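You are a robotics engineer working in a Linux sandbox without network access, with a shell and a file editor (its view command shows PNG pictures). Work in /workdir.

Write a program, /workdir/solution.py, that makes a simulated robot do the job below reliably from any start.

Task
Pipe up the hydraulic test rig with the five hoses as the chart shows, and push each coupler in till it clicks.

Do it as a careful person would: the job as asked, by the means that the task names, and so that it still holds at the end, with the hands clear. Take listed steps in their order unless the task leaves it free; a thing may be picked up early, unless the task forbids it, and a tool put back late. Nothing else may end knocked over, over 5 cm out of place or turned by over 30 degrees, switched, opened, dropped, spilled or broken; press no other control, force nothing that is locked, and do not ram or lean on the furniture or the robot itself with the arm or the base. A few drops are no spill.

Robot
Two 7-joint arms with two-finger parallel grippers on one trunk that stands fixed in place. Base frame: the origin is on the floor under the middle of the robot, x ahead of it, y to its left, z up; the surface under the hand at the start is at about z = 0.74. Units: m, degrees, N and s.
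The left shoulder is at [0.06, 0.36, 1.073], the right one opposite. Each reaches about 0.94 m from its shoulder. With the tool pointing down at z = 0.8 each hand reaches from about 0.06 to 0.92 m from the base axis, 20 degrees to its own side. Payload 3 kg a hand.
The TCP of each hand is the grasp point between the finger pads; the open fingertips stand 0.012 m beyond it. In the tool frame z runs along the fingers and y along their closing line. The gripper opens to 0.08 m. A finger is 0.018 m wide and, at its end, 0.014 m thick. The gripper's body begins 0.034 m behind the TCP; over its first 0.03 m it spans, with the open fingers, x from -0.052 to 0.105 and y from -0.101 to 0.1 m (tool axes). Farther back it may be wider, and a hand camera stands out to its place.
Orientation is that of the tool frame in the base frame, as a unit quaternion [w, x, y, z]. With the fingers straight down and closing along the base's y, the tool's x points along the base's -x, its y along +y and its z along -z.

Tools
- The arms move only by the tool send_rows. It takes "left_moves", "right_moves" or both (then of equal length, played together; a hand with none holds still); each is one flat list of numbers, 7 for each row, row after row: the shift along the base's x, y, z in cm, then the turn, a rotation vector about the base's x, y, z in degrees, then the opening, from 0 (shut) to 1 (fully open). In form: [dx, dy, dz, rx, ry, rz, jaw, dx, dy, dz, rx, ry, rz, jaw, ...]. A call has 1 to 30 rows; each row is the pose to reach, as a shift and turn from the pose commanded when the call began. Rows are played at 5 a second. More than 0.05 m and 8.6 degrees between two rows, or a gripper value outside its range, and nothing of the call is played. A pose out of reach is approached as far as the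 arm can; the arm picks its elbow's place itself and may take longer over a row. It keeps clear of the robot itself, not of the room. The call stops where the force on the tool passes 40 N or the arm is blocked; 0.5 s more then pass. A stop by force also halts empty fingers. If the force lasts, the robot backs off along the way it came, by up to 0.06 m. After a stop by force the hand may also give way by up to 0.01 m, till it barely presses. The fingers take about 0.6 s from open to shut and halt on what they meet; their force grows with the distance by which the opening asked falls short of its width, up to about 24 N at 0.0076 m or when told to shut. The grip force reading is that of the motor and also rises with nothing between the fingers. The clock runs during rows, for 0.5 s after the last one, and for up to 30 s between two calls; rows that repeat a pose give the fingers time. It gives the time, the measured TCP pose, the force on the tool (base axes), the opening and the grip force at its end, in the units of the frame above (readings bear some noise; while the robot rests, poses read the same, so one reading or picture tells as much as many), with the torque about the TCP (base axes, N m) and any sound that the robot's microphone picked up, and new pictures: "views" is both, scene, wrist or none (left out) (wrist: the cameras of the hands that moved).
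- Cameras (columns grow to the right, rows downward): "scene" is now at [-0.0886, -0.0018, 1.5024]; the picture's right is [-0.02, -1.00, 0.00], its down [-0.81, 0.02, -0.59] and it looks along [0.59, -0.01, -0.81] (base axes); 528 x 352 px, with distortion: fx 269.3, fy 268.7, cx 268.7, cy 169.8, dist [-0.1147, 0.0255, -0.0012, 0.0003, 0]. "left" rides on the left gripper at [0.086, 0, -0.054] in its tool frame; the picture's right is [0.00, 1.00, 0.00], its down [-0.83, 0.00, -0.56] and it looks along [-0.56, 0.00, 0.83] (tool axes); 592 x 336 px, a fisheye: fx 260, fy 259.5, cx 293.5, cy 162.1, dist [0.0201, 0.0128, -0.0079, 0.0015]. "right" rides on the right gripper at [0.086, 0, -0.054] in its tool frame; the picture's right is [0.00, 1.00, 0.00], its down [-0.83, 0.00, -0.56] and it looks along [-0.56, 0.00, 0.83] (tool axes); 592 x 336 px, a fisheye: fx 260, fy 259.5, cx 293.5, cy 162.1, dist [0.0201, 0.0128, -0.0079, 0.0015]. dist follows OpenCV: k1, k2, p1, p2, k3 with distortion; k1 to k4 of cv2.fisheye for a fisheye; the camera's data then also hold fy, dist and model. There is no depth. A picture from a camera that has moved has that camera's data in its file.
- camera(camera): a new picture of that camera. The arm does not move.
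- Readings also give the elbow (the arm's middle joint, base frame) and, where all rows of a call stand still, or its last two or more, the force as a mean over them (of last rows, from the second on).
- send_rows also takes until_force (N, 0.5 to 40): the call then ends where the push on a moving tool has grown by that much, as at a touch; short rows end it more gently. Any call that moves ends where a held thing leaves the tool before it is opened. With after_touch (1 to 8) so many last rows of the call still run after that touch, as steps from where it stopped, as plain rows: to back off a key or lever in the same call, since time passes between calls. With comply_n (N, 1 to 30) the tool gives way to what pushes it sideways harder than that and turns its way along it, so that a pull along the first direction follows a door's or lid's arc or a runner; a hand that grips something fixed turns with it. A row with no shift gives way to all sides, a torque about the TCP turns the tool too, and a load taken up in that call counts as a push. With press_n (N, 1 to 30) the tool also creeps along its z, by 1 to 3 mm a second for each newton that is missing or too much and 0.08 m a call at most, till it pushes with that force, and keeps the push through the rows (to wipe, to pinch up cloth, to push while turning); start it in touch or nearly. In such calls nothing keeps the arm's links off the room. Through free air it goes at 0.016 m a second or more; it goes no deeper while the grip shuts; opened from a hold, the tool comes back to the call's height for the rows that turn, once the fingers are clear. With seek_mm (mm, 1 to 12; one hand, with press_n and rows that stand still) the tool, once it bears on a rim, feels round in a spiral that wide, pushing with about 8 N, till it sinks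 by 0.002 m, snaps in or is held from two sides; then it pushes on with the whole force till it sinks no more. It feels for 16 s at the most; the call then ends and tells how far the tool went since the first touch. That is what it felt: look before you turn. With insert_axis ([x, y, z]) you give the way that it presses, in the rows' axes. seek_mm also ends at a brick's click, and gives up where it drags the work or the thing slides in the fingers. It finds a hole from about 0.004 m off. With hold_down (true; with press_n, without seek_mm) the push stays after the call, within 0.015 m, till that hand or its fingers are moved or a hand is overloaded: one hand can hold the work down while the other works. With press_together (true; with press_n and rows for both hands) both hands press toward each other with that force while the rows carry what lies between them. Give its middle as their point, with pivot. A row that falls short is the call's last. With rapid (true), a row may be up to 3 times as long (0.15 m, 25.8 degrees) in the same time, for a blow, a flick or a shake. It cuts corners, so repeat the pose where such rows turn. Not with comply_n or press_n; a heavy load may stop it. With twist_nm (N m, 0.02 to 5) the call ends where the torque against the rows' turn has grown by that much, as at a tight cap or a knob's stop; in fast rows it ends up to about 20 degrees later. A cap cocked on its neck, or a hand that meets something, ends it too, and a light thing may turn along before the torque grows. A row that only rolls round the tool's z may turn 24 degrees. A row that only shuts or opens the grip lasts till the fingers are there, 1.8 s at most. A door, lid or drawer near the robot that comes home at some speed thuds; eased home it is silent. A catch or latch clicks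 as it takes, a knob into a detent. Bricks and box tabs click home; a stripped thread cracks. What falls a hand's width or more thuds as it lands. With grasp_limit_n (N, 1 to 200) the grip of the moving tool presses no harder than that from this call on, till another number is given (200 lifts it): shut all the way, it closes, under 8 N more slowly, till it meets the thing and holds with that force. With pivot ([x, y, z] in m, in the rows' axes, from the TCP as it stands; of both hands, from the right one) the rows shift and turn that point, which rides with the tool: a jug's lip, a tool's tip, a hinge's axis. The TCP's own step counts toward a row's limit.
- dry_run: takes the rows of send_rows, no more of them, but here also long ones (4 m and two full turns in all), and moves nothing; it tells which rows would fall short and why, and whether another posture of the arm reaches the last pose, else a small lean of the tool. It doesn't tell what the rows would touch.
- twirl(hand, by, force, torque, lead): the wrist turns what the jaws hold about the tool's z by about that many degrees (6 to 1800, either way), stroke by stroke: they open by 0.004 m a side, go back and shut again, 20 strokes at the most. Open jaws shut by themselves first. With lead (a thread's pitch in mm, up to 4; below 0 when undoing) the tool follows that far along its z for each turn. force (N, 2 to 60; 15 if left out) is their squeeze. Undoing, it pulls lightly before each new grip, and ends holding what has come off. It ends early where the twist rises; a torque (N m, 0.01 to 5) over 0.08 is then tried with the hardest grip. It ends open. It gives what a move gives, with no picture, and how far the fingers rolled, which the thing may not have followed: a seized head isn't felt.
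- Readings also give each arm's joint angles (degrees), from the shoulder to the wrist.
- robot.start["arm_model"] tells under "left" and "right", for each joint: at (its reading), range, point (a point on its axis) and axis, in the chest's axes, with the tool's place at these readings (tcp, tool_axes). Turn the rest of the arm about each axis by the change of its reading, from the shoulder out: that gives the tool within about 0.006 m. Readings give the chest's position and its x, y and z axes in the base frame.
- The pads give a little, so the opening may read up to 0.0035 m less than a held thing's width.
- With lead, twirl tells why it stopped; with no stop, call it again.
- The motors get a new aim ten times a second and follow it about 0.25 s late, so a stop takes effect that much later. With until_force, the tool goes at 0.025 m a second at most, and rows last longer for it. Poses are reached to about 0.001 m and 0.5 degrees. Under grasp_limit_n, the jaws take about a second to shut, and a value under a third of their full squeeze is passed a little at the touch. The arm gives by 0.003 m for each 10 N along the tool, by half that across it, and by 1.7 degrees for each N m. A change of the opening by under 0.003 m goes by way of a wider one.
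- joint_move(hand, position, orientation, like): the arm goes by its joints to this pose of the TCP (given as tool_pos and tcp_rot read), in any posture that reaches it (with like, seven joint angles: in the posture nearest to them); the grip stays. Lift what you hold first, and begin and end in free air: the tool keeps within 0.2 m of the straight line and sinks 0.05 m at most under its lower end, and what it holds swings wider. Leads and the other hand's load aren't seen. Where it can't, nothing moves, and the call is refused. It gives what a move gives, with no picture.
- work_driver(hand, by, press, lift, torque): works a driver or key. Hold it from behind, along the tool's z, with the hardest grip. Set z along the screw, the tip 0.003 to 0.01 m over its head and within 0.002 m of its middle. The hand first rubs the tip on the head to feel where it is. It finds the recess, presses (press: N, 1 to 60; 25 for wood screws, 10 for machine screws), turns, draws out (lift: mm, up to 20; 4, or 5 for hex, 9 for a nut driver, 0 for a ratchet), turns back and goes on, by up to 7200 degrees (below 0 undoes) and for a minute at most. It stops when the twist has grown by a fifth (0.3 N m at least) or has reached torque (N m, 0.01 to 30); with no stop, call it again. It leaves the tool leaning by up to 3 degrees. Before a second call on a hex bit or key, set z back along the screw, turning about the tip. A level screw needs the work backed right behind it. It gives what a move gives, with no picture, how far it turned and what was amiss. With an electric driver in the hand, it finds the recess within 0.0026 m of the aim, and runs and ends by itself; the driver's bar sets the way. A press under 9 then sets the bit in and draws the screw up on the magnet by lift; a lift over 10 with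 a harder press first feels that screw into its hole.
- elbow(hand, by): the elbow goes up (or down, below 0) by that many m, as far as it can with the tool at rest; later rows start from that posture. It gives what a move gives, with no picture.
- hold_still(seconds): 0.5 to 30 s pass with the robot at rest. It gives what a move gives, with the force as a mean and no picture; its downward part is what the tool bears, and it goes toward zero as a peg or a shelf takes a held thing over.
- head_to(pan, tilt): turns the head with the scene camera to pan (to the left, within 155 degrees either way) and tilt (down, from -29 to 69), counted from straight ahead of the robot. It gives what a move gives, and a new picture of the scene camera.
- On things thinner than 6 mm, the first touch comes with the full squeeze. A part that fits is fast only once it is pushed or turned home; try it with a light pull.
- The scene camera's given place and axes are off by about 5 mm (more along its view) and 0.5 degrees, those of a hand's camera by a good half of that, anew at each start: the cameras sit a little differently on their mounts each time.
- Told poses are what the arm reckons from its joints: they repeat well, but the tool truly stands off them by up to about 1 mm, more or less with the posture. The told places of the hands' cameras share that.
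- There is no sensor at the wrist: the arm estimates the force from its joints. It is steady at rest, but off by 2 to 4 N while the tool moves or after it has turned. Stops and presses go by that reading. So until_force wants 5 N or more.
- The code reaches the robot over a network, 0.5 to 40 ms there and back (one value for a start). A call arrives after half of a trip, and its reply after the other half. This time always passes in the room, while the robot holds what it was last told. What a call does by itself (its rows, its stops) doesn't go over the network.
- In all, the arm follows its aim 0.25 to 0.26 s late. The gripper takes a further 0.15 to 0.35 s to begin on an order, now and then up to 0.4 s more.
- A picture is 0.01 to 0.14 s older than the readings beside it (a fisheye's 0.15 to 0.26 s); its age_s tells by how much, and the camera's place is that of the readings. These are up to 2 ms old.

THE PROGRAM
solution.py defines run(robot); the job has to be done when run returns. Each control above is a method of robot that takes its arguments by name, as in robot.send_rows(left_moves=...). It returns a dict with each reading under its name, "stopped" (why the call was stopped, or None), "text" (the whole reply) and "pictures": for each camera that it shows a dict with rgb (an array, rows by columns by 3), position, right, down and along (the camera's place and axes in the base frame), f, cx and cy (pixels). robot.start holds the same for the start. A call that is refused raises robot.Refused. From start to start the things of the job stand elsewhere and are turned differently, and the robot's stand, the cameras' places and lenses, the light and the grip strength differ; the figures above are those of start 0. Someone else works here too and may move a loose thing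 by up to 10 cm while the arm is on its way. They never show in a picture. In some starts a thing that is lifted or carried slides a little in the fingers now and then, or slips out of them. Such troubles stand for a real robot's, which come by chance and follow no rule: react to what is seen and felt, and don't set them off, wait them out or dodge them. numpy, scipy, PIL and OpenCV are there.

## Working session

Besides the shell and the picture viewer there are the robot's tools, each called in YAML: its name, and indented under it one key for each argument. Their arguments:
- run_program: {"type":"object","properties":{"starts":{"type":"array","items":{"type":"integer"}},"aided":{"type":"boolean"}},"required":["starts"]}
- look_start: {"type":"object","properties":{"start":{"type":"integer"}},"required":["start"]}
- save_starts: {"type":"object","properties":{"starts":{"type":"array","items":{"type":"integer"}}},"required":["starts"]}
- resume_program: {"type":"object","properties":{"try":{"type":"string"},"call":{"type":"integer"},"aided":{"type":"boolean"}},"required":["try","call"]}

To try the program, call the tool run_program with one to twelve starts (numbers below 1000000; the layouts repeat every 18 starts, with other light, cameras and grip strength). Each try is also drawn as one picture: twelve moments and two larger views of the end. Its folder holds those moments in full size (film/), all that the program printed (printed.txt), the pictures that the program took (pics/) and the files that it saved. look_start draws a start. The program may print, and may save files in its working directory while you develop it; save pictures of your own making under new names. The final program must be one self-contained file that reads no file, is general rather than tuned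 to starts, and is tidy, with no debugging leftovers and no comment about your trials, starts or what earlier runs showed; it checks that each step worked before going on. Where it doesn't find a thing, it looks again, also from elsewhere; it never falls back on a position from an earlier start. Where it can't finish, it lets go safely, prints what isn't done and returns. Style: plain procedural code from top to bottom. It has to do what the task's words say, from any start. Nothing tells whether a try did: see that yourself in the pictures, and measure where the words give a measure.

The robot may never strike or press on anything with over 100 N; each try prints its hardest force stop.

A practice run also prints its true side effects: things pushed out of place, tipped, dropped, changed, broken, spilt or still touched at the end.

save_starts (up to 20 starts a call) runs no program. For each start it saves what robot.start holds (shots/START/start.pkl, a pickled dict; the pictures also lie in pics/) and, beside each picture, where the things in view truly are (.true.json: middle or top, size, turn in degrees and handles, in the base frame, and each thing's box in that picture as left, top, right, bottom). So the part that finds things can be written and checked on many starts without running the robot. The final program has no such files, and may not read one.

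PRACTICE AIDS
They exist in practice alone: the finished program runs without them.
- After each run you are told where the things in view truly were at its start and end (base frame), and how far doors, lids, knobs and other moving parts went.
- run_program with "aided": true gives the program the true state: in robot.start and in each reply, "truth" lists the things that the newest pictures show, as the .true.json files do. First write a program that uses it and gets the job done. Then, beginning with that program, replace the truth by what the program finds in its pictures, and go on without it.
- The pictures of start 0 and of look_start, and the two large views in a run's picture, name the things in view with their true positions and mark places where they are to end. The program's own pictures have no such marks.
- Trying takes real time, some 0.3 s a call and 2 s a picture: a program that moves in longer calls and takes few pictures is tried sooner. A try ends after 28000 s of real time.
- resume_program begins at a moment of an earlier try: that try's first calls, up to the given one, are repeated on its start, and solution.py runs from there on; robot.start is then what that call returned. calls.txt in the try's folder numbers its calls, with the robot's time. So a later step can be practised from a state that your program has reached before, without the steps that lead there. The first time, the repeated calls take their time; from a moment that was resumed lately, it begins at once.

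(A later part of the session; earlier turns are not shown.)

```bash
cd /workdir && cat src/00_head.py src/10_geometry.py src/20_rig.py
```

```text
"""Pipes up the hydraulic test rig: reads the chart, then plugs in both couplers of each hose."""

import itertools

import cv2
import numpy as np
from scipy import ndimage
from scipy.optimize import least_squares
from scipy.spatial import cKDTree
from scipy.spatial.transform import Rotation as Rot

X, Y, Z = np.eye(3)
TABLE_Z = 0.74
HANDS = ("left", "right")
COLOURS = ("blue", "red", "yellow", "green", "black")

# The rig in its own frame: the origin lies on the table under the valve's middle port, x runs
# into the port face and y to the left. A part is x from, to, y from, to, z from, to, and a colour.
RIG_PARTS = [
    ((-0.003, 0.118, -0.370, 0.290, 0.000, 0.006), (45, 47, 52)),      # base plate
    ((0.000, 0.072, 0.205, 0.275, 0.000, 0.098), (170, 172, 178)),     # tank
    ((0.024, 0.046, 0.229, 0.251, 0.098, 0.107), (50, 52, 58)),        # its cap
    ((0.000, 0.050, 0.147, 0.193, 0.000, 0.078), (170, 130, 35)),      # pump
    ((0.050, 0.108, 0.153, 0.187, 0.000, 0.068), (130, 30, 30)),       # its motor
    ((0.000, 0.060, -0.095, 0.095, 0.000, 0.078), (165, 166, 172)),    # valve
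    ((0.022, 0.038, -0.026, -0.011, 0.078, 0.090), (170, 135, 50)),    # its two levers
    ((0.022, 0.038, -0.082, -0.066, 0.078, 0.090), (170, 135, 50)),
    ((0.000, 0.060, -0.169, -0.133, 0.000, 0.078), (80, 86, 98)),      # boom ram's two feet
    ((0.000, 0.060, -0.239, -0.203, 0.000, 0.078), (80, 86, 98)),
    ((0.015, 0.040, -0.246, -0.126, 0.078, 0.102), (205, 160, 40)),    # its barrel
    ((0.018, 0.038, -0.300, -0.246, 0.082, 0.099), (110, 115, 125)),   # its rod
    ((0.000, 0.060, -0.346, -0.306, 0.000, 0.078), (80, 86, 98)),      # tipper's foot
    ((0.012, 0.040, -0.340, -0.312, 0.078, 0.130), (50, 50, 55)),      # its barrel
    ((0.016, 0.036, -0.336, -0.316, 0.130, 0.158), (150, 150, 155)),   # its rod
]
RIG_BOXES = np.array([part[0] for part in RIG_PARTS])
PORT_NAMES = ("TANK", "PUMP", "T", "P", "A", "B", "C", "UP", "DOWN", "TIP")
PORTS = np.array([[0.0, y, 0.049] for y in
                  (0.239, 0.169, 0.074, 0.037, 0.0, -0.037, -0.074, -0.151, -0.221, -0.326)])

# The bench that the rig is bolted to, and the room behind it where the chart and cartons stand, in the rig's frame.
BENCH_FRONT, BENCH_LEFT, BENCH_RIGHT = -0.265, 0.550, -0.630
MAP_X, MAP_Y = np.arange(-0.28, 0.12, 0.001), np.arange(BENCH_RIGHT, BENCH_LEFT, 0.001)
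LOOPS_X, LOOPS_Y, LOOPS_Z = np.arange(-0.16, -0.023, 0.001), np.arange(-0.39, 0.30, 0.001), 0.044
BACK_BOXES = np.array([(0.12, 0.50, -0.42, 0.29, 0.0, 0.27), (0.24, 0.50, BENCH_RIGHT, BENCH_LEFT, 0.0, 0.15)])

# The hand in the tool frame: body, front box, camera, its bracket and the wrist.
HAND_BOXES = np.array([(-0.019, 0.019, -0.102, 0.102, -0.105, -0.035), (-0.052, -0.019, -0.017, 0.017, -0.082, -0.043),
                       (0.077, 0.106, -0.013, 0.013, -0.080, -0.049), (0.019, 0.090, -0.005, 0.005, -0.100, -0.068),
                       (-0.045, 0.045, -0.085, 0.085, -0.160, -0.105)])
FINGERTIP = 0.012
CAMERA_P = np.array([0.0863, 0.0, -0.0537])
CAMERA_R = np.array([[0.0, -0.82741, -0.5616], [1.0, 0.0, 0.0], [0.0, -0.5616, 0.82741]])

# The grip: the tool's tilt, the TCP behind the sleeve's middle and over the bench, and the opening.
TILT, GRIP_BACK, GRIP_Z, GAPE = 10.0, 0.005, 0.0140, 0.025
OVER = 0.115

# The hoses: their colours as shares of the bench's, and their lengths from sleeve to sleeve.
SHARES = np.array([(0.33, 0.52, 0.95), (1.12, 0.33, 0.31), (1.27, 1.06, 0.23), (0.34, 0.77, 0.42)])
LENGTHS = dict(blue=0.31, red=0.29, yellow=0.30, green=0.32, black=0.37)
# How far behind a coupler that is held level its stiff hose hangs down.
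HANG = 0.11

# A coupler along its axis, from the middle of its six-sided sleeve, and that axis over the bench.
TIP_END, SLEEVE_END, FERRULE_END = 0.020, 0.010, -0.0195
TIP_RADIUS, SLEEVE_RADIUS, FERRULE_RADIUS = 0.0025, 0.0075, 0.0038
AXIS_Z = 0.0065
# Seen from behind, its rounded edges make it seem to droop by so many degrees.
ROUNDED_EDGES = 2.2

world = {}


class Failed(Exception):
    """A step did not work."""


# ---------------------------------------------------------------- geometry and cameras

def unit(v):
    v = np.asarray(v, float)
    return v / (np.linalg.norm(v, axis=-1, keepdims=True) + 1e-12)


def norm(v):
    return np.linalg.norm(v, axis=-1)


def wrap(deg):
    return (deg + 180.0) % 360.0 - 180.0


def turn(axis, deg):
    return Rot.from_rotvec(unit(axis) * np.radians(deg)).as_matrix()


def heading(yaw):
    return np.array([np.cos(np.radians(yaw)), np.sin(np.radians(yaw)), 0.0])


def yaw_of(v):
    return float(np.degrees(np.arctan2(v[1], v[0])))


def at_height(p, z):
    return np.array([p[0], p[1], z])


def tool_axes(yaw, tilt=0.0, roll=0.0):
    """Fingers down, the hand camera looking along yaw; tilt swings the fingertips ahead."""
    return turn(Z, yaw) @ turn(X, roll) @ turn(Y, -tilt) @ np.diag([-1.0, 1.0, -1.0])


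def as_view(pic):
    u, _, vt = np.linalg.svd(np.array([pic["right"], pic["down"], pic["along"]], float).T)
    return dict(rgb=np.asarray(pic["rgb"], np.float32), p=np.array(pic["position"], float), R=u @ vt,
                f=np.array([pic["f"], pic.get("fy", pic["f"])]), c=np.array([pic["cx"], pic["cy"]]),
                k=np.array(pic.get("dist", np.zeros(5)), float), fisheye=pic.get("model") == "fisheye")


def remounted(view, mount):
    """The view with its camera shifted and turned by mount, in the camera's own axes."""
    return dict(view, p=view["p"] + view["R"] @ mount[:3], R=view["R"] @ Rot.from_rotvec(mount[3:6]).as_matrix())


def project(view, points):
    q = (np.asarray(points, float) - view["p"]) @ view["R"]
    k = view["k"]
    if view["fisheye"]:
        r = np.hypot(q[..., 0], q[..., 1]) + 1e-12
        t = np.minimum(np.arctan2(r, q[..., 2]), 1.6)
        u = t * t
        s = t * (1 + u * (k[0] + u * (k[1] + u * (k[2] + u * k[3])))) / r
        x, y = q[..., 0] * s, q[..., 1] * s
    else:
        depth = np.maximum(q[..., 2], 1e-3)
        a, b = q[..., 0] / depth, q[..., 1] / depth
        r = a * a + b * b
        g = 1 + r * (k[0] + r * (k[1] + r * k[4]))
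        x = a * g + 2 * k[2] * a * b + k[3] * (r + 2 * a * a)
        y = b * g + k[2] * (r + 2 * b * b) + 2 * k[3] * a * b
    return np.stack([x, y], -1) * view["f"] + view["c"]


def rays(view, pixels):
    pixels = np.asarray(pixels, float)
    lens = np.array([[view["f"][0], 0, view["c"][0]], [0, view["f"][1], view["c"][1]], [0, 0, 1]])
    undo = cv2.fisheye.undistortPoints if view["fisheye"] else cv2.undistortPoints
    flat = undo(pixels.reshape(-1, 1, 2), lens, view["k"]).reshape(-1, 2)
    return (unit(np.c_[flat, np.ones(len(flat))]) @ view["R"].T).reshape(pixels.shape[:-1] + (3,))


def in_picture(view, pixels, margin=2):
    rows, cols = view["rgb"].shape[:2]
    inside = ((pixels[..., 0] > margin) & (pixels[..., 0] < cols - 1 - margin)
              & (pixels[..., 1] > margin) & (pixels[..., 1] < rows - 1 - margin))
    if view["fisheye"]:
        inside = inside & (norm(pixels - view["c"]) < 0.49 * cols - margin)
    return inside


def sample(image, pixels, how=cv2.INTER_LINEAR):
    """The image's values at a two-dimensional array of pixel positions."""
    pixels = np.clip(pixels, -1e4, 1e4).astype(np.float32)
    return cv2.remap(image, pixels[..., 0], pixels[..., 1], how, borderMode=cv2.BORDER_REPLICATE)


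def rays_hit_boxes(start, end, boxes, grow=0.0):
    """Whether the segments from start to end pass through any of the axis-parallel boxes."""
    way = end - start
    way = np.where(np.abs(way) < 1e-9, 1e-9, way)
    hit = np.zeros(way.shape[:-1], bool)
    for box in boxes:
        a, b = (box[0::2] - grow - start) / way, (box[1::2] + grow - start) / way
        enter, leave = np.minimum(a, b).max(-1), np.maximum(a, b).min(-1)
        hit |= (enter < leave) & (leave > 0) & (enter < 1)
    return hit


def gap_to_boxes(points, boxes):
    """Distance of each point to the nearest axis-parallel box, below zero inside one."""
    out = np.maximum(boxes[:, 0::2] - points[..., None, :], points[..., None, :] - boxes[:, 1::2])
    return (norm(np.maximum(out, 0)) + np.minimum(out.max(-1), 0)).min(-1)


def from_rig(points):
    return world["rig_p"] + np.asarray(points, float) @ turn(Z, world["rig_yaw"]).T


def to_rig(points):
    return (np.asarray(points, float) - world["rig_p"]) @ turn(Z, world["rig_yaw"])


# ---------------------------------------------------------------- finding the rig and the table

def colour_features(rgb):
    r, g, b = rgb[..., 0], rgb[..., 1], rgb[..., 2]
    return np.stack([(r + g + b) / 3, (r + g) / 2 - b, r - g], -1)


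def find_rig(view, near=None):
    """Slides the rig's model over the table; gives its best place, yaw and correlation."""
    points, colours = [], []
    for (x0, x1, y0, y1, z0, z1), colour in RIG_PARTS + [((-0.03, 0.13, -0.41, 0.33, -0.001, 0.0), (185,) * 3)]:
        xs, ys, zs = [lo + (hi - lo) * (np.arange(n) + 0.5) / n for lo, hi in ((x0, x1), (y0, y1), (z0, z1))
                      for n in [max(1, round((hi - lo) / 0.012))]]
        faces = [(x, y, z1 + 1e-4) for x in xs for y in ys] + [(x0 - 1e-4, y, z) for y in ys for z in zs]
        points += faces
        colours += [colour] * len(faces)
    points, colours = np.array(points), colour_features(np.array(colours, float))

    def best_of(poses, eye, stride, blur):
        seen = np.flatnonzero(~rays_hit_boxes(points, eye, RIG_BOXES))[::stride]
        model = colours[seen] - colours[seen].mean(0)
        image = colour_features(cv2.GaussianBlur(view["rgb"], (0, 0), blur))
        scores = []
        for part in np.array_split(poses, len(poses) // 1500 + 1):
            spin = Rot.from_euler("z", part[:, 2], degrees=True).as_matrix()
            placed = points[seen] @ spin.transpose(0, 2, 1) + np.c_[part[:, :2], np.full(len(part), TABLE_Z)][:, None]
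            got = sample(image, project(view, placed))
            got -= got.mean(1, keepdims=True)
            scores.append((got * model).sum((1, 2)) / np.sqrt((got ** 2 + 20).sum((1, 2)) * (model ** 2).sum()))
        scores = np.concatenate(scores)
        return poses[scores.argmax()], scores.max()

    pose = near
    if near is None:
        grid = itertools.product(np.arange(0.36, 0.9, 0.02), np.arange(-0.35, 0.45, 0.02), np.arange(-30, 31, 5.0))
        pose, _ = best_of(np.array(list(grid)), np.array([-0.65, 0.0, 0.76]), 5, 2.0)
    for size in (1.0, 0.3, 0.1):
        steps = np.array(list(itertools.product(range(-3, 4), repeat=3))) * [0.006, 0.006, 1.5]
        eye = (view["p"] - at_height(pose, TABLE_Z)) @ turn(Z, pose[2])
        pose, score = best_of(pose + size * steps, eye, 1, 0.7)
    return at_height(pose, TABLE_Z), float(pose[2]), float(score)


def soft_disc(radius, edge, blur):
    return 0.5 - 0.5 * np.tanh((radius - edge) / blur)


def find_ring(view, guess, reach):
    """Where the middle of the brass ring near guess meets the port face, or None."""
    ahead, side = heading(world["rig_yaw"]), heading(world["rig_yaw"] + 90)
    sight = guess - view["p"]
    if unit(sight) @ ahead < 0.55 or not in_picture(view, project(view, guess), 20):
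        return None
    blur = 0.9 * norm(sight) / view["f"][0]
    steps = 0.0004 * np.arange(-int(reach / 0.0004) - 17, int(reach / 0.0004) + 18)
    patch = sample(view["rgb"], project(view, guess + steps[None, :, None] * side + steps[:, None, None] * Z))
    warmth = (patch[..., 0] - patch[..., 2]) / (patch[..., 0] + patch[..., 2] + 20)
    radius = 0.0004 * np.hypot(*np.mgrid[-17:18, -17:18])
    match = cv2.matchTemplate(warmth, np.float32(1 - soft_disc(radius, 0.0042, blur)), cv2.TM_CCOEFF_NORMED,
                              mask=np.float32(radius < 0.0068))
    match = np.nan_to_num(match, posinf=0)
    row, col = np.unravel_index(match.argmax(), match.shape)
    if match.max() < 0.75:
        return None
    middle = guess + steps[col + 17] * side + steps[row + 17] * Z

    half = int(0.014 / blur) + 1
    pixels = np.mgrid[-half:half + 1, -half:half + 1].reshape(2, -1).T + project(view, middle).astype(int)
    pixels = pixels[in_picture(view, pixels, 0)]
    lines = rays(view, pixels)
    offsets = view["p"] - middle + lines * ((middle - view["p"]) @ ahead / (lines @ ahead))[:, None]
    keep = norm(offsets) < 0.010
    flat, colours = 1000 * offsets[keep] @ np.c_[side, Z], view["rgb"][pixels[keep, 1], pixels[keep, 0]]

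    def misfit(q):
        r = norm(flat - q[:2])
        discs = np.stack([np.ones_like(r)] + [soft_disc(r, edge * q[2], 1000 * blur * q[3])
                                              for edge in (3.2, 4.3, 7.4)], 1)
        return (colours - discs @ np.linalg.lstsq(discs, colours, rcond=None)[0]).ravel()

    fit = least_squares(misfit, [0.01, 0.01, 1, 1], loss="soft_l1", f_scale=6,
                        bounds=([-2, -2, 0.85, 0.4], [2, 2, 1.15, 2.5]), max_nfev=15)
    if norm(fit.x[:2]) > 1.2 or np.median(np.abs(fit.fun)) > 9:
        return None
    return middle + (fit.x[0] * side + fit.x[1] * Z) / 1000


def fit_ports(views):
    """Sets the rig's place from the rings in these views; gives how many of them agree."""
    seen = []
    for view in views:
        for port in PORTS:
            ring = find_ring(view, from_rig(port), 0.010)
            if ring is not None:
                seen.append((view, port, project(view, ring)))
    if len(seen) < 4:
        return 0
    before = np.r_[world["rig_p"], world["rig_yaw"]]

    def misfit(q):
        return np.concatenate([project(view, q[:3] + turn(Z, q[3]) @ port) - pixel for view, port, pixel in seen])

    fit = least_squares(misfit, before, loss="cauchy", x_scale=[0.001, 0.001, 0.001, 0.2])
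    agree = int((norm(fit.fun.reshape(-1, 2)) < 2.5).sum())
    if agree >= 4:
        world.update(rig_p=fit.x[:3], rig_yaw=float(fit.x[3]))
    dbg('ports', fit.x.round(4), [(round(s[1][1], 3), *e.round(1).tolist()) for s, e in zip(seen, fit.fun.reshape(-1, 2))])
    return agree


def find_mount(view, width):
    """How a hand camera really sits, from the outlines of the two finger pads; None if unclear."""
    view = dict(view, p=CAMERA_P, R=CAMERA_R)
    outline = [((0.0088, 0.0015, 0.0104), (0.0088, 0.0070, 0.0104), Z),
               ((0.0088, 0.0096, -0.0015), (0.0088, 0.0096, 0.0084), Y),
               ((0.0068, 0.0087, -0.0045), (-0.0068, 0.0087, -0.0045), Y),
               ((-0.0088, 0.0010, -0.0045), (-0.0088, 0.0060, -0.0045), -Z)]
    points = np.array([(np.linspace(a, b, 8) + Y * width / 2) * [1, s, 1] for s in (1, -1) for a, b, _ in outline])
    outward = np.array([[out * [1, s, 1]] for s in (1, -1) for _, _, out in outline])
    pixels = project(view, points)
    normals = unit(np.gradient(pixels, axis=1))[..., ::-1] * [-1, 1]
    normals *= np.sign(((project(view, points + 0.001 * outward) - pixels) * normals).sum(-1, keepdims=True))
    points, normals = points.reshape(-1, 3), normals.reshape(-1, 2)
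    grey = cv2.GaussianBlur(view["rgb"].mean(-1), (0, 0), 0.8)
    across = np.arange(-0.009, 0.0091, 0.0006)
    shifts = np.array(list(itertools.product(across, across, np.arange(-0.015, 0.0151, 0.0015))))
    pixels = project(view, points - (shifts @ CAMERA_R.T)[:, None])
    best = np.clip(sample(grey, pixels + 2.5 * normals) - sample(grey, pixels - 2.5 * normals), -20, 60).mean(1).argmax()
    lines = pixels[best][:, None] + np.arange(-3, 3.01, 0.1)[:, None] * normals[:, None]
    rise = sample(grey, lines + normals[:, None], cv2.INTER_CUBIC) - sample(grey, lines - normals[:, None], cv2.INTER_CUBIC)
    edges, clear = lines[np.arange(len(lines)), rise.argmax(1)], rise.max(1) > 12

    def misfit(mount):
        off = ((project(remounted(view, mount), points) - edges) * normals).sum(1)[clear]
        return np.r_[off / 0.5, mount / [0.002, 0.002, 0.004, 0.004, 0.004, 0.004]]

    fit = least_squares(misfit, np.r_[shifts[best], 0, 0, 0], loss="soft_l1", x_scale=0.001)
    dbg('mount', (fit.x * 1e3).round(2), (np.abs(fit.fun[:-6]) < 1.2).sum())
    return fit.x if (np.abs(fit.fun[:-6]) < 1.2).sum() >= 44 else None
```

```bash
cd /workdir && cat src/30_hoses.py src/35_coupler.py
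```

```text
# ---------------------------------------------------------------- reading the chart, finding the hoses

def hidden_by_hand(view, points):
    """Whether the view's own fingers or palm stand between its camera and the points."""
    half = view["width"] / 2
    boxes = [(-0.012, 0.012, *sorted((s * (half - 0.003), s * (half + wide))), -0.04, far)
             for s in (1, -1) for wide, far in ((0.019, 0.015), (0.040, -0.012))]
    boxes.append((-0.022, 0.022, -0.105, 0.105, -0.06, -0.032))
    eye, points = [(p - view["tool_p"]) @ view["tool_R"] for p in (view["p"], points)]
    return rays_hit_boxes(eye, points, np.array(boxes))


def against_ground(picture, seen):
    """Each pixel's colour as a share of that of the plain ground around it."""
    ground = np.median(picture[seen], 0) if seen.any() else np.ones(3, np.float32)
    for _ in range(2):
        ground = np.float32(cv2.medianBlur(np.uint8(np.where(seen[..., None], picture, ground)), 51))
        plain = (seen & (np.abs(picture - ground).max(-1) < 0.2 * ground.max(-1)))[..., None]
        weight = np.float32(plain) + 1e-3
        ground = cv2.blur(np.where(plain, picture, ground) * weight, (41, 41)) / cv2.blur(weight, (41, 41))[..., None]
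    return np.where(seen[..., None], (picture + 1) / (ground + 1), 1)


def bench_colour(view):
    """The colour of the bench under a hand's camera."""
    return np.median(view["rgb"][20:140, 150:-150], (0, 1)) + 1


def colour_cover(share):
    """How much of each pixel each of the five hose colours covers; brass counts as yellow."""
    tint, pure = [(s - s.mean(-1, keepdims=True)) / np.maximum(s.max(-1, keepdims=True), 0.5) for s in (share, SHARES)]
    toward = tint @ unit(pure).T
    cover = np.clip(np.where(toward == toward.max(-1, keepdims=True), 1.25 * toward / norm(pure) - 0.1, 0), 0, 1)
    black = np.clip((0.68 - share.max(-1)) / 0.33, 0, 1) * np.clip(1.3 - 3 * cover.max(-1), 0, 1)
    return np.float32(np.concatenate([cover, black[..., None]], -1))


def read_chart(view):
    """The two ports of each colour, from the order of the ten lines that leave the chart's terminals."""
    side, down = np.arange(0.5, -0.5, -0.001), np.arange(-0.2, 0.2, 0.001)
    board = np.array([0.28, 0.0, 0.13]) + side[None, :, None] * Y + down[:, None, None] * (turn(Y, 36) @ -Z)
    pixels = project(view, from_rig(board))
    cover = colour_cover(against_ground(sample(view["rgb"], pixels), in_picture(view, pixels)))
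    cover = ndimage.minimum_filter1d(cover, 9, axis=0)
    labels = np.where(cover.max(-1) > 0.4, cover.argmax(-1), -1)
    votes, columns = {}, np.arange(len(side))
    for row, slope in itertools.product(range(0, len(down), 2), np.arange(-0.2, 0.21, 0.02)):
        line = labels[np.clip(row + slope * (columns - len(side) / 2), 0, len(down) - 1).astype(int), columns]
        cuts = np.flatnonzero(np.diff(line)) + 1
        strokes = [int(line[a]) for a, b in zip(cuts, cuts[1:]) if line[a] >= 0 and 3 <= b - a <= 14]
        for first in range(len(strokes) - 9):
            order = tuple(strokes[first:first + 10])
            if all(order.count(k) == 2 for k in range(5)) and len(set(order[2:7])) == 5:
                votes[order] = votes.get(order, 0) + 1
    dbg('chart', votes)
    order = max(votes, key=votes.get, default=None)
    if order is None or votes[order] < max(5, 0.7 * sum(votes.values())):
        return None
    return {colour: [port for port in range(10) if order[port] == k] for k, colour in enumerate(COLOURS)}


def disc(radius):
    return np.float32(np.hypot(*np.mgrid[-9:10, -9:10]) < radius)


def bench_map(view, xs=MAP_X, ys=MAP_Y, z=AXIS_Z):
    """The hose colours at one height over the bench, on a millimetre grid of the rig's frame."""
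    grid = np.stack(np.meshgrid(xs, ys, [z], indexing="ij"), -1)[:, :, 0]
    coarse = grid[1::3, 1::3]
    seen = (in_picture(view, project(view, from_rig(coarse)), 4) & ~hidden_by_hand(view, from_rig(coarse))
            & ~rays_hit_boxes(to_rig(view["p"]), coarse, RIG_BOXES, 0.004) & (coarse[..., 0] > BENCH_FRONT)
            & (coarse[..., 1] < BENCH_LEFT) & (coarse[..., 1] > BENCH_RIGHT + 0.012))
    seen = cv2.resize(np.uint8(seen), grid.shape[1::-1], interpolation=cv2.INTER_NEAREST) > 0
    picture = sample(view["rgb"], project(view, from_rig(grid)), cv2.INTER_CUBIC).clip(0, 255)
    share = against_ground(picture, seen)
    cover = colour_cover(share)
    # A black sleeve's top may glare grey: that counts as black where black or brass encloses it.
    enclosed = cv2.morphologyEx(cover[..., 4] + cover[..., 2], cv2.MORPH_CLOSE, np.uint8(disc(8.5)))
    grey = np.clip((0.85 - share.max(-1)) / 0.15, 0, 1) * np.clip(1.3 - 3 * cover[..., :4].max(-1), 0, 1)
    cover[..., 4] = np.maximum(cover[..., 4], np.minimum(grey, 2 * enclosed - 0.5))
    return dict(cover=cover, corner=np.array([xs[0], ys[0]]), range=np.where(seen, norm(grid - to_rig(view["p"])), np.inf))


def on_map(bench, points, layer="cover"):
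    """A map's values at points of the rig's frame."""
    cells = np.rint((np.asarray(points)[..., :2] - bench["corner"]) * 1000).astype(int)
    cells = np.clip(cells, 0, np.array(bench[layer].shape[:2]) - 1)
    return bench[layer][cells[..., 0], cells[..., 1]]


def patch(along, across):
    """A grid of level points, from millimetres."""
    return np.array(list(itertools.product(along, across, [0]))) / 1000


def find_ends(bench):
    """The couplers that lie on a map: colour, the sleeve's middle and the way the tip points."""
    yaws = np.arange(-180, 180, 3.0)
    spins = Rot.from_euler("z", yaws, degrees=True).as_matrix().transpose(0, 2, 1)
    ends = []
    for k, colour in enumerate(COLOURS):
        thick = cv2.filter2D(bench["cover"][..., k], -1, disc(6.6) / disc(6.6).sum())
        blobs, count = ndimage.label(thick > 0.72)
        for blob in range(1, count + 1):
            cells = np.argwhere(blobs == blob)
            p = at_height(bench["corner"] + np.average(cells, 0, thick[blobs == blob] - 0.7) / 1000, AXIS_Z)

            def cover(layer, along, across):
                return on_map(bench, p + patch(along, across) @ spins)[..., layer].reshape(len(yaws), len(along), -1)

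            score = (cover(k, range(-9, 10, 2), range(-6, 7, 2)).mean((1, 2))
                     - cover(k, range(-16, 17, 2), (-13, -11, 11, 13)).mean((1, 2))
                     + 0.6 * cover(2, range(-19, -12), range(-2, 3)).mean((1, 2))
                     + 0.4 * cover(2, range(13, 20), range(-2, 3)).mean((1, 2))
                     + cover(k, range(-38, -23, 2), range(-3, 4)).max(2).mean(1)
                     - cover(k, range(26, 39, 2), range(-3, 4)).max(2).mean(1))
            if 12 < len(cells) < 520 and score.max() > 1.3:
                ends.append(dict(colour=colour, p=p, yaw=float(yaws[score.argmax()]), score=float(score.max())))
    return ends


def follow_hose(bench, end):
    """Points along the hose behind a coupler, 5 mm apart, as far as it can be followed."""
    k = COLOURS.index(end["colour"])
    yaw, trail, lost = end["yaw"] + 180, [end["p"] - 0.02 * heading(end["yaw"])], 0
    bends = np.arange(-32, 33, 4.0)
    while len(trail) < (LENGTHS[end["colour"]] - 0.04) / 0.005 and lost < 9:
        ways = np.array([heading(yaw + bend) for bend in bends])
        cover = on_map(bench, trail[-1] + ways[:, None] * np.arange(0.003, 0.021, 0.002)[:, None])
        best = ((cover[..., k] + 0.3 * cover.max(-1)).mean(1) - (bends / 90) ** 2).argmax()
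        yaw += bends[best]
        trail.append(trail[-1] + 0.005 * ways[best])
        lost = 0 if cover[best, :2, k].max() > 0.25 else lost + 1
    return np.array(trail[:len(trail) - lost])


def ports_of(colour, plugged):
    return [port for port in world["chart"][colour] if (port in world["plugged"]) == plugged]


def covered_by(bench, colour):
    """The cells of a map that show a hose's colour; black has to be darker than a shadow."""
    return bench["cover"][..., COLOURS.index(colour)] > (0.6 if colour == "black" else 0.33)


def last_seen(bench, colour, start):
    """Where a hose that comes from start goes out of sight, as a list of one end or none."""
    pieces, _ = ndimage.label(covered_by(bench, colour), np.ones((3, 3)))
    long_ones = [k + 1 for k, box in enumerate(ndimage.find_objects(pieces)) if norm(pieces[box].shape) > 35]
    if not long_ones:
        return []
    points = bench["corner"] + np.argwhere(np.isin(pieces, long_ones)) / 1000
    last = points[norm(points - start[:2]).argmax()]
    yaw = yaw_of(last - points[norm(points - last) < 0.03].mean(0))
    return [dict(colour=colour, p=at_height(last, AXIS_Z) + 0.017 * heading(yaw), yaw=yaw, score=0.0)]


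def loose_ends(bench, colour):
    """A hose's unplugged ends; if no coupler shows, the place where the hose goes out of sight."""
    count, held = len(ports_of(colour, False)), ports_of(colour, True)
    ends = sorted([end for end in bench["ends"] if end["colour"] == colour], key=lambda end: -end["score"])
    return (ends or last_seen(bench, colour, PORTS[held[0]] if held else -0.05 * X))[:count]


def joined(maps):
    """One map from those of several views, each place from the nearest ones."""
    nearest = np.min([part["range"] for part in maps], 0)
    return dict(cover=np.max([part["cover"] * (part["range"] < nearest + 0.015)[..., None] for part in maps], 0),
                corner=maps[0]["corner"])


def map_hoses(views):
    """The bench's map with the lying couplers and their hoses, and a second one at the height of the plugged loops."""
    maps = [bench_map(view) for view in views]
    bench = dict(joined(maps), ends=[], loops=joined([bench_map(view, LOOPS_X, LOOPS_Y, LOOPS_Z) for view in views]))
    found = [(on_map(part, end["p"], "range") - 0.15 * end["score"], end) for part in maps for end in find_ends(part)]
    for _, end in sorted(found, key=lambda pair: pair[0]):
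        twins = [other for other in bench["ends"] if other["colour"] == end["colour"] and norm(other["p"] - end["p"]) < 0.025]
        around = on_map(bench, end["p"] + patch(range(-8, 9), range(-8, 9)))[:, COLOURS.index(end["colour"])]
        if around.mean() > 0.35 and not twins:
            bench["ends"].append(end)
    bench["ends"] = [dict(end, trail=follow_hose(bench, end)) for colour in COLOURS for end in loose_ends(bench, colour)]
    return bench


def sits_in_port(bench, views, colour, port):
    """Whether a hose of this colour leaves a port; a coloured sleeve, unlike a black one, shows that by itself."""
    k, view = COLOURS.index(colour), min(views, key=lambda view: norm(view["p"] - from_rig(PORTS[port])))
    sleeve = sample(view["rgb"], project(view, from_rig(PORTS[port] + patch(range(-17, -3), range(-3, 4))[None])))
    hose = on_map(bench["loops"], PORTS[port] + patch(range(-44, -24), range(-8, 9)))[:, [k, 2]]
    return (np.minimum(2 * hose.reshape(20, -1).max(1), 1).mean() > 0.6
            or colour != "black" and colour_cover(sleeve / bench_colour(view))[..., k].mean() > 0.6)


def coupler_outline(eye):
    """What an eye behind a coupler sees of it, in its own frame.

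    That is: edges of four points, whether each turns brighter (1) or darker (-1) toward the tip,
    and points on the sleeve, on the brass and just beyond the sleeve.
    """
    def ring(along, radius, degrees):
        angle = np.radians(degrees)
        return np.stack([along + 0 * angle, radius * np.cos(angle), radius * np.sin(angle)], -1)

    def solid(points):
        x, out = points[..., 0], norm(points[..., 1:])
        flats = (points @ ring(0, 1, np.arange(30, 360, 60)).T).max(-1)
        return (((np.abs(x) < SLEEVE_END) & (flats < AXIS_Z - 1e-4)) | ((x > -0.03) & (x < 0.019) & (out < 0.0023))
                | ((x > FERRULE_END) & (x < 0) & (out < FERRULE_RADIUS - 1e-4)))

    def seen(points, start=0.001):
        return ~solid(points[..., None, :] + unit(eye - points)[..., None, :] * np.arange(start, 0.04, 0.001)[:, None]).any(-1)

    def arcs(along, radius, middles):
        return [ring(along, radius, facing + middle + np.linspace(-23, 23, 4)) for middle in middles]

    def lines(starts, stops):
        return list(np.linspace(starts, stops, 6, axis=1)[:, 1:-1])

    facing = np.degrees(np.arctan2(eye[2], eye[1]))
    flanks, crown = facing + np.array([-90, 90]), facing + np.array([-40, 0, 40])
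    front, rear = [ring(x, SLEEVE_RADIUS, np.arange(0, 420, 60)) for x in (SLEEVE_END, -SLEEVE_END)]
    groups = [(lines(front[:6], front[1:]) + lines(front[:6], rear[:6]) + arcs(0.019, TIP_RADIUS, (-30, 30)), 0),
              (lines(ring(FERRULE_END, FERRULE_RADIUS, flanks), ring(-SLEEVE_END, FERRULE_RADIUS, flanks)), 0),
              (lines(ring(0.015, TIP_RADIUS, flanks), ring(0.019, TIP_RADIUS, flanks)), 0),
              (arcs(FERRULE_END, FERRULE_RADIUS, (-120, -60, 0, 60, 120)), 0),
              (arcs(-SLEEVE_END, FERRULE_RADIUS, (-60, 0, 60)), -1), (lines(rear[:6], rear[1:]), 1)]
    edges = np.array([edge for group, _ in groups for edge in group])
    signs = np.array([sign for group, sign in groups for _ in group]) * (unit(edges.mean(1)[:, 1:]) @ unit(eye[1:]) > 0.7)
    sleeve = np.concatenate([ring(x, AXIS_Z, np.arange(30, 360, 60)) for x in np.linspace(-0.008, 0.008, 5)]
                            + [ring(-SLEEVE_END, 0.0055, np.arange(0, 360, 30))])
    brass = np.concatenate([ring(FERRULE_END, 0.0031, facing + np.arange(-90, 91, 30)), ring(0.017, TIP_RADIUS, crown)]
                           + [ring(x, FERRULE_RADIUS, crown) for x in (-0.017, -0.013)])
    beyond = np.concatenate([ring(SLEEVE_END + 0.001, out, facing + np.arange(-30, 31, 10)) for out in (0.009, 0.011)])
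    shown = seen(edges).all(1)
    return edges[shown], signs[shown], sleeve[seen(sleeve)], brass[seen(brass)], beyond[seen(beyond, -0.03)]


def fit_coupler(view, colour, p, R, spread, roll=0.0, droop=0.0):
    """Fits a coupler's outline near the pose p, R, rolled and drooping so; gives its pose and how well it matches.

    spread bounds the search: shifts along the axes R in mm, and turns about them in degrees.
    """
    rgb = view["rgb"]
    share = cv2.GaussianBlur(rgb, (0, 0), 0.7) / bench_colour(view)
    tones = np.minimum(1.7 * colour_cover(share)[..., [COLOURS.index(colour), 2]], 1)
    if colour == "yellow":
        orange = np.clip(((share[..., 0] - share[..., 1]) / np.maximum(share[..., 0] - share[..., 2], 0.05) - 0.24) / 0.08, 0, 1)
        tones *= np.stack([1 - orange, orange], -1)
    tones = cv2.GaussianBlur(tones, (0, 0), 0.8)
    random = np.random.default_rng(0)
    tries, best = random.uniform(-1, 1, (12000, 6)), (p, R @ turn(Y, droop) @ turn(X, roll))
    for blur in (2.0, 1.7, 1.4, 1.2, 1.0, 0.9, 0.9, 0.9, 0.9):
        edges, signs, *patches = coupler_outline((view["p"] - best[0]) @ best[1])
        drawn = project(view, best[0] + edges @ best[1].T)
        strokes = np.gradient(drawn, axis=1)
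        normals, weights = unit(strokes)[..., ::-1] * [-1, 1], np.sqrt(norm(strokes).sum(1))
        signs = signs * np.sign(normals.mean(1) @ (project(view, best[0] + 0.01 * best[1][:, 0]) - project(view, best[0])))
        places = p + (tries * spread)[:, :3] / 1000 @ R.T
        axes = R @ Rot.from_euler("xyz", (tries * spread)[:, 3:] + [roll, droop, 0.0], degrees=True).as_matrix()
        rim, sleeve, brass, beyond = [project(view, places[:, None] + points.reshape(-1, 3) @ axes.transpose(0, 2, 1))
                                      for points in (edges, *patches)]
        smooth = np.log(cv2.GaussianBlur(rgb, (0, 0), blur) + 25)
        slope = sum(sample(cv2.Sobel(smooth, -1, 1 - k, k, scale=blur / 8), rim) * np.float32(normals[..., k]).reshape(-1, 1)
                    for k in (0, 1)).reshape(len(tries), -1, 4, 3).mean(2)
        sharp = (np.log1p(norm(slope) / 0.02) * np.where(slope[..., :2].sum(-1) * signs < 0, -1, 1)) @ weights / weights.sum()
        paint = sample(tones, sleeve)[..., 0].mean(1) - 0.5 * sample(tones, beyond)[..., 0].mean(1)
        metal = sample(tones, brass)[..., 1].mean(1)
        ranks = np.argsort(0.06 * (tries ** 2).sum(1) - sharp - 0.4 * blur * (paint + metal))[:40]
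        best, good = (places[ranks[0]], axes[ranks[0]]), tries[ranks]
        scatter = random.multivariate_normal(np.zeros(6), 0.5 * np.cov(good.T) + 1e-6 * np.eye(6), 1500)
        tries = np.r_[good, np.clip(good[random.integers(0, 20, 1500)] + scatter, -1.2, 1.2)]
    dbg('fit', colour, (good[0] * spread).round(1), 'sharp %.2f tone %.2f %.2f' % (sharp[ranks[0]], paint[ranks[0]], metal[ranks[0]]))
    return (*best, float((sharp * (paint + metal) / 2)[ranks[0]]))


def fit_lying(view, colour, p, yaw):
    """The place and yaw of a coupler that lies flat on the bench or rests on its tip, and how well it matches."""
    fits = [fit_coupler(view, colour, from_rig(p + raised * Z), turn(Z, world["rig_yaw"] + yaw), [10, 10, 0.2, 8, 3, 20], 0.0, droop)
            for droop, raised in ((0.0, 0.0), (22.0, 0.0035))]
    middle, axes, match = max(fits, key=lambda fit: fit[2])
    return at_height(to_rig(middle), AXIS_Z), yaw_of(axes[:, 0]) - world["rig_yaw"], match


def fit_held(view, colour, ahead):
    """The pose of a coupler that is held that far ahead of the TCP; a narrow grip bears on its flats."""
    R, roll = view["tool_R"] @ tool_axes(0, TILT).T, 30.0 * (view["width"] < 0.0127)
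    p = view["tool_p"] + R @ [ahead, 0.0, AXIS_Z - GRIP_Z - 0.001]
    level = fit_coupler(view, colour, p, R, [0.3, 1.5, 6, 8, 10, 0.5], roll)
    sloping = max([fit_coupler(view, colour, p, R, [2, 1.5, 6, 8, 10, 0.5], roll, droop) for droop in (-22.0, 22.0)],
                  key=lambda fit: fit[2])
    doubt = 0.15 if abs(level[1][:, 0] @ R[:, 2]) < 0.15 else 0.0
    p, axes, match = sloping if sloping[2] > level[2] + doubt else level
    return p, turn(R[:, 1], -ROUNDED_EDGES) @ axes, match
```

```bash
cd /workdir && cat src/40_arms.py
```

```text
# ---------------------------------------------------------------- the arms' kinematics

def shoulder(hand):
    return world["chest"] + world["arm_model"][hand]["point"][0]


def joint_frames(hand, q):
    """For a batch of joint angles: the TCP, the tool's axes and each joint's point and axis."""
    model = world["arm_model"][hand]
    spin, shift = np.tile(np.eye(3), (len(q), 1, 1)), np.tile(world["chest"], (len(q), 1))
    points, axes = [], []
    for k, (point, axis) in enumerate(zip(np.array(model["point"]), unit(model["axis"]))):
        points.append(spin @ point + shift)
        axes.append(spin @ axis)
        angle = np.radians(q[:, k] - model["at"][k])[:, None, None]
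        cross = np.array([[0, -axis[2], axis[1]], [axis[2], 0, -axis[0]], [-axis[1], axis[0], 0]])
        spin = spin @ (np.eye(3) + np.sin(angle) * cross + (1 - np.cos(angle)) * (cross @ cross))
        shift = points[-1] - spin @ point
    return (spin @ np.array(model["tcp"]) + shift, spin @ np.array(model["tool_axes"]).T,
            np.stack(points, 1), np.stack(axes, 1))


def joints_toward(hand, q, p, R, rounds):
    """Least joint motion toward a pose, as the robot moves; gives the joints and what is left over."""
    for _ in range(rounds):
        tcp, tool, points, axes = joint_frames(hand, q)
        jacobian = np.concatenate([np.cross(axes, tcp[:, None] - points), axes], 2)
        error = np.c_[p - tcp, 0.5 * np.cross(tool, R, axis=-2).sum(-1)]
        square = jacobian.transpose(0, 2, 1) @ jacobian + 1e-4 * np.eye(6)
        step = np.degrees(jacobian @ np.linalg.solve(square, error[..., None]))[..., 0]
        q = q + step * np.minimum(1, 25 / (np.abs(step).max(1, keepdims=True) + 1e-9))
        left_over = norm(error * [1, 1, 1, 0.2, 0.2, 0.2])
        if left_over.max() < 0.02 / rounds:
            break
    return q, left_over


def arm_balls(hand, q):
    """Balls that cover the arm from the elbow to the fingers: their middles and radii."""
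    tcp, tool, points, axes = joint_frames(hand, q)
    inward = -1 if hand == "left" else 1
    elbow, wrist, back = points[:, 3], points[:, 5], -tool[:, :, 2]
    up_arm = -axes[:, 4] * inward
    balls = [(elbow + 0.06 * axes[:, 3], 0.068), (elbow - 0.06 * axes[:, 3], 0.068), (wrist + 0.28 * up_arm, 0.065),
             (wrist + 0.14 * up_arm + 0.04 * inward * axes[:, 5], 0.08), (wrist, 0.062),
             (wrist + 0.08 * inward * axes[:, 5], 0.058), (tcp + 0.24 * back, 0.06), (tcp + 0.14 * back, 0.075),
             (tcp + 0.07 * back + 0.07 * tool[:, :, 1], 0.045), (tcp + 0.07 * back - 0.07 * tool[:, :, 1], 0.045),
             (tcp + 0.06 * back + 0.09 * tool[:, :, 0], 0.025), (tcp + 0.06 * back, 0.056), (tcp + 0.01 * back, 0.03)]
    return np.stack([middle for middle, _ in balls], 1), np.array([radius for _, radius in balls])


def hand_gap(p, R, opening=None, plugged=()):
    """The hand's least distance from the rig, the chart and plugged couplers; with an opening, the fingers count too."""
    boxes = list(HAND_BOXES)
    if opening is not None:
        boxes.append((-0.009, 0.009, -opening / 2 - 0.014, opening / 2 + 0.014, -0.035, FINGERTIP))
    points = np.concatenate([np.stack(np.meshgrid(*[np.linspace(lo, hi, 2 + int((hi - lo) / 0.012)) for lo, hi in
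                                                    np.reshape(box, (3, 2))]), -1).reshape(-1, 3) for box in boxes])
    couplers = np.reshape([(-0.036, 0.0, y - 0.008, y + 0.008, 0.0, z + 0.007) for _, y, z in PORTS[list(plugged)]], (-1, 6))
    return float(gap_to_boxes(to_rig(p + points @ R.T), np.r_[RIG_BOXES, BACK_BOXES, couplers]).min())


def posture_room(hand, q):
    """How far postures stay from the joints' ends, the wall and the arm's own foot, in degrees; 2 mm count as one."""
    ends = np.array(world["arm_model"][hand]["range"])
    room = np.minimum(q - ends[:, 0], ends[:, 1] - q).min(1)
    middles, radii = arm_balls(hand, q)
    wall = (to_rig(middles)[..., 1] - radii).min(1) - BENCH_RIGHT
    foot = (norm((middles - shoulder(hand))[:, 6:, :2]) - radii[6:]).min(1) - 0.095
    return np.minimum.reduce([room, q[:, 3] - 35, 4 + wall / 0.002, 4 + foot / 0.002])


def postures_for(hand, p, R):
    """Joint angles that reach a pose, with the elbow in various places."""
    inward = -1 if hand == "left" else 1
    swing = inward * yaw_of(p - shoulder(hand))
    spin = wrap(swing - inward * yaw_of(-R[:, 0]) + 45) - 45
    seeds = [[swing + lean, 15, -lean, 125, wrist, 30, spin + lap - wrist] for lap in (-360, 0, 360)
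             for lean in (-40, -20, 0, 20, 40, 60) for wrist in (-80, -40, 0, 40, 80)
             if -240 < spin + lap - wrist < 150]
    q, left_over = joints_toward(hand, np.array(seeds, float), p, R, 12)
    return q[(left_over < 0.002) & (posture_room(hand, q) > 4)]


def poses_along(path, step, step_deg):
    """The poses after the first of a path, in steps no longer than given."""
    poses = []
    for (p0, R0), (p1, R1) in zip(path, path[1:]):
        spin = Rot.from_matrix(R1 @ R0.T).as_rotvec()
        count = max(1, int(np.ceil(max(norm(p1 - p0) / step, np.degrees(norm(spin)) / step_deg))))
        parts = np.arange(1, count + 1)[:, None] / count
        poses += zip(p0 + parts * (p1 - p0), Rot.from_rotvec(parts * spin).as_matrix() @ R0)
    return poses


def rehearse(hand, q, path):
    """Where postures end that follow a path, and at what cost; infinite if they cannot."""
    first, q, room, travel = q, q.copy(), np.full(len(q), 90.0), np.zeros(len(q))
    for p, R in poses_along(path, 0.04, 15):
        going = room > 4
        if not going.any():
            break
        moved, left_over = joints_toward(hand, q[going], p, R, 4)
        room[going] = np.minimum(room[going], np.where(left_over < 0.015, posture_room(hand, moved), -1))
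        stride = np.abs(moved - q[going]).max(1)
        travel[going] += stride + 10 * np.maximum(stride - 30, 0)
        q[going] = moved
    cost = (np.maximum(20 - room, 0) / 10) ** 2 + travel / 400 + np.abs(np.c_[first, q][:, [2, 4, 9, 11]]).sum(1) / 400
    return q, np.where(room > 4, cost, np.inf)


def can_follow(hand, way):
    """Whether the arm gets along a way from where it is now."""
    return rehearse(hand, world[hand]["q"][None], [world[hand]["aim"]] + way)[1][0] < np.inf


def best_posture(hand, path):
    """The posture at a path's start that follows it most easily, and its cost."""
    postures = postures_for(hand, *path[0])
    if len(postures) == 0:
        return None, np.inf
    costs = rehearse(hand, postures, path)[1]
    return postures[costs.argmin()], float(costs.min())


# ---------------------------------------------------------------- moving and looking

def take_readings(reply):
    for hand in HANDS:
        if hand + "_tool_pos" in reply:
            w, x, y, z = reply[hand + "_tcp_rot"]
            world[hand].update(p=np.array(reply[hand + "_tool_pos"], float), R=Rot.from_quat([x, y, z, w]).as_matrix(),
                               q=np.array(reply[hand + "_joint angles"], float), width=reply[hand + "_grip_width"],
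                               force=np.array(reply[hand + "_force"], float))
    return reply


def move(hand, path=(), opening=None, speed=0.2, hold=0, **options):
    """Plays a path of (position, axes) poses; gives the last reply."""
    arm = world[hand]
    if opening is not None:
        arm.update(opening=opening, holds=False)
    poses = poses_along([arm["aim"]] + list(path), speed / 5, 8.0)
    poses += [poses[-1] if poses else arm["aim"]] * hold
    while True:
        batch, poses = poses[:22], poses[22:]
        p0, R0 = arm["aim"]
        rows = [np.r_[100 * (p - p0), Rot.from_matrix(R @ R0.T).as_rotvec(degrees=True), arm["opening"] / 0.08]
                for p, R in batch]
        try:
            reply = take_readings(world["robot"].send_rows(**{hand + "_moves": np.ravel(rows).tolist()}, **options))
        except world["robot"].Refused as refusal:
            return dict(stopped=f"refused: {refusal}", text="")
        if not reply["stopped"] and norm(arm["p"] - batch[-1][0]) > 0.012:
            reply = dict(reply, stopped="it fell short")
        if not reply["stopped"]:
            arm["aim"] = batch[-1]
        elif touched(reply):
            line = poses_along([arm["aim"]] + batch, 0.0002, 1.0)
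            arm["aim"] = min(line, key=lambda pose: norm(pose[0] - arm["p"]))
        else:
            arm["aim"] = (arm["p"], arm["R"])
        if reply["stopped"] or not poses:
            return reply


def touched(reply):
    return "as much as was asked" in (reply["stopped"] or "")


def glide(hand, path, **options):
    """A move that is meant to meet nothing."""
    reply = move(hand, path, **options)
    if reply["stopped"]:
        raise Failed(f"the {hand} hand: {reply['stopped'].split(';')[0]}")


def set_fingers(hand, opening):
    """Opens or shuts the fingers; a stop by force halts them, so they then get a second go."""
    if move(hand, opening=opening, hold=4)["stopped"]:
        move(hand, hold=4)


def shifted(hand, shift):
    p, R = world[hand]["aim"]
    return [(p + shift, R)]


def by_joints(hand, p, R, q):
    """Goes by the joints to a pose, in the posture q; false if the robot finds no way there."""
    arm, (x, y, z, w) = world[hand], Rot.from_matrix(R).as_quat().tolist()
    try:
        reply = take_readings(world["robot"].joint_move(hand=hand, position=p.tolist(), orientation=[w, x, y, z], like=q.tolist()))
    except world["robot"].Refused:
        dbg('NOTE refused', hand, to_rig(p).round(3), q.round())
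        return False
    arm["aim"] = (arm["p"], arm["R"])
    if reply["stopped"] or norm(arm["p"] - p) > 0.01:
        raise Failed(f"the {hand} arm was stopped: {reply['stopped']}")
    arm["aim"] = (p, R)
    return True


def swing(hand, p, R, q=None):
    """Goes through free air to a pose, in the posture q; from higher up if the direct way is not clear."""
    arm = world[hand]
    if q is None:
        q, _ = best_posture(hand, [(p, R), (p, R)])
    if q is None:
        raise Failed(f"the {hand} arm does not reach {p.round(2)}")
    if np.abs(q - arm["q"]).max() < 8 and norm(arm["p"] - p) < 0.003 and np.abs(arm["R"] - R).max() < 0.02:
        return
    passed = zip(*joint_frames(hand, np.linspace(arm["q"], q, 16)[1:-1])[:2])
    if all(hand_gap(*pose, 0.04) > 0.025 and pose[0][2] > TABLE_Z + 0.09 for pose in passed) and by_joints(hand, p, R, q):
        return
    ends = np.array(world["arm_model"][hand]["range"])
    high = np.clip(joints_toward(hand, q[None], p + 0.13 * Z, R, 6)[0], ends[:, 0] + 10, ends[:, 1] - 10)
    if not by_joints(hand, *[part[0] for part in joint_frames(hand, high)[:2]], high[0]):
        raise Failed(f"the {hand} arm has no way to {p.round(2)}")
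    if not by_joints(hand, p, R, q):
        glide(hand, [(p, R)])


def rig_pose(x, y, z, yaw=0.0, tilt=0.0, roll=0.0):
    return from_rig([x, y, z]), tool_axes(world["rig_yaw"] + yaw, tilt, roll)


def look(hand, tag=''):
    """A picture of a hand's camera, with its true place and the tool's pose that goes with it."""
    view = as_view(world["robot"].camera(camera=hand)["pictures"][hand])
    tool = view["R"] @ CAMERA_R.T
    view.update(tool_R=tool, tool_p=view["p"] - tool @ CAMERA_P, width=world[hand]["width"])
    dbg_save(tag, remounted(view, world[hand]["mount"]), hand)
    return remounted(view, world[hand]["mount"])
```

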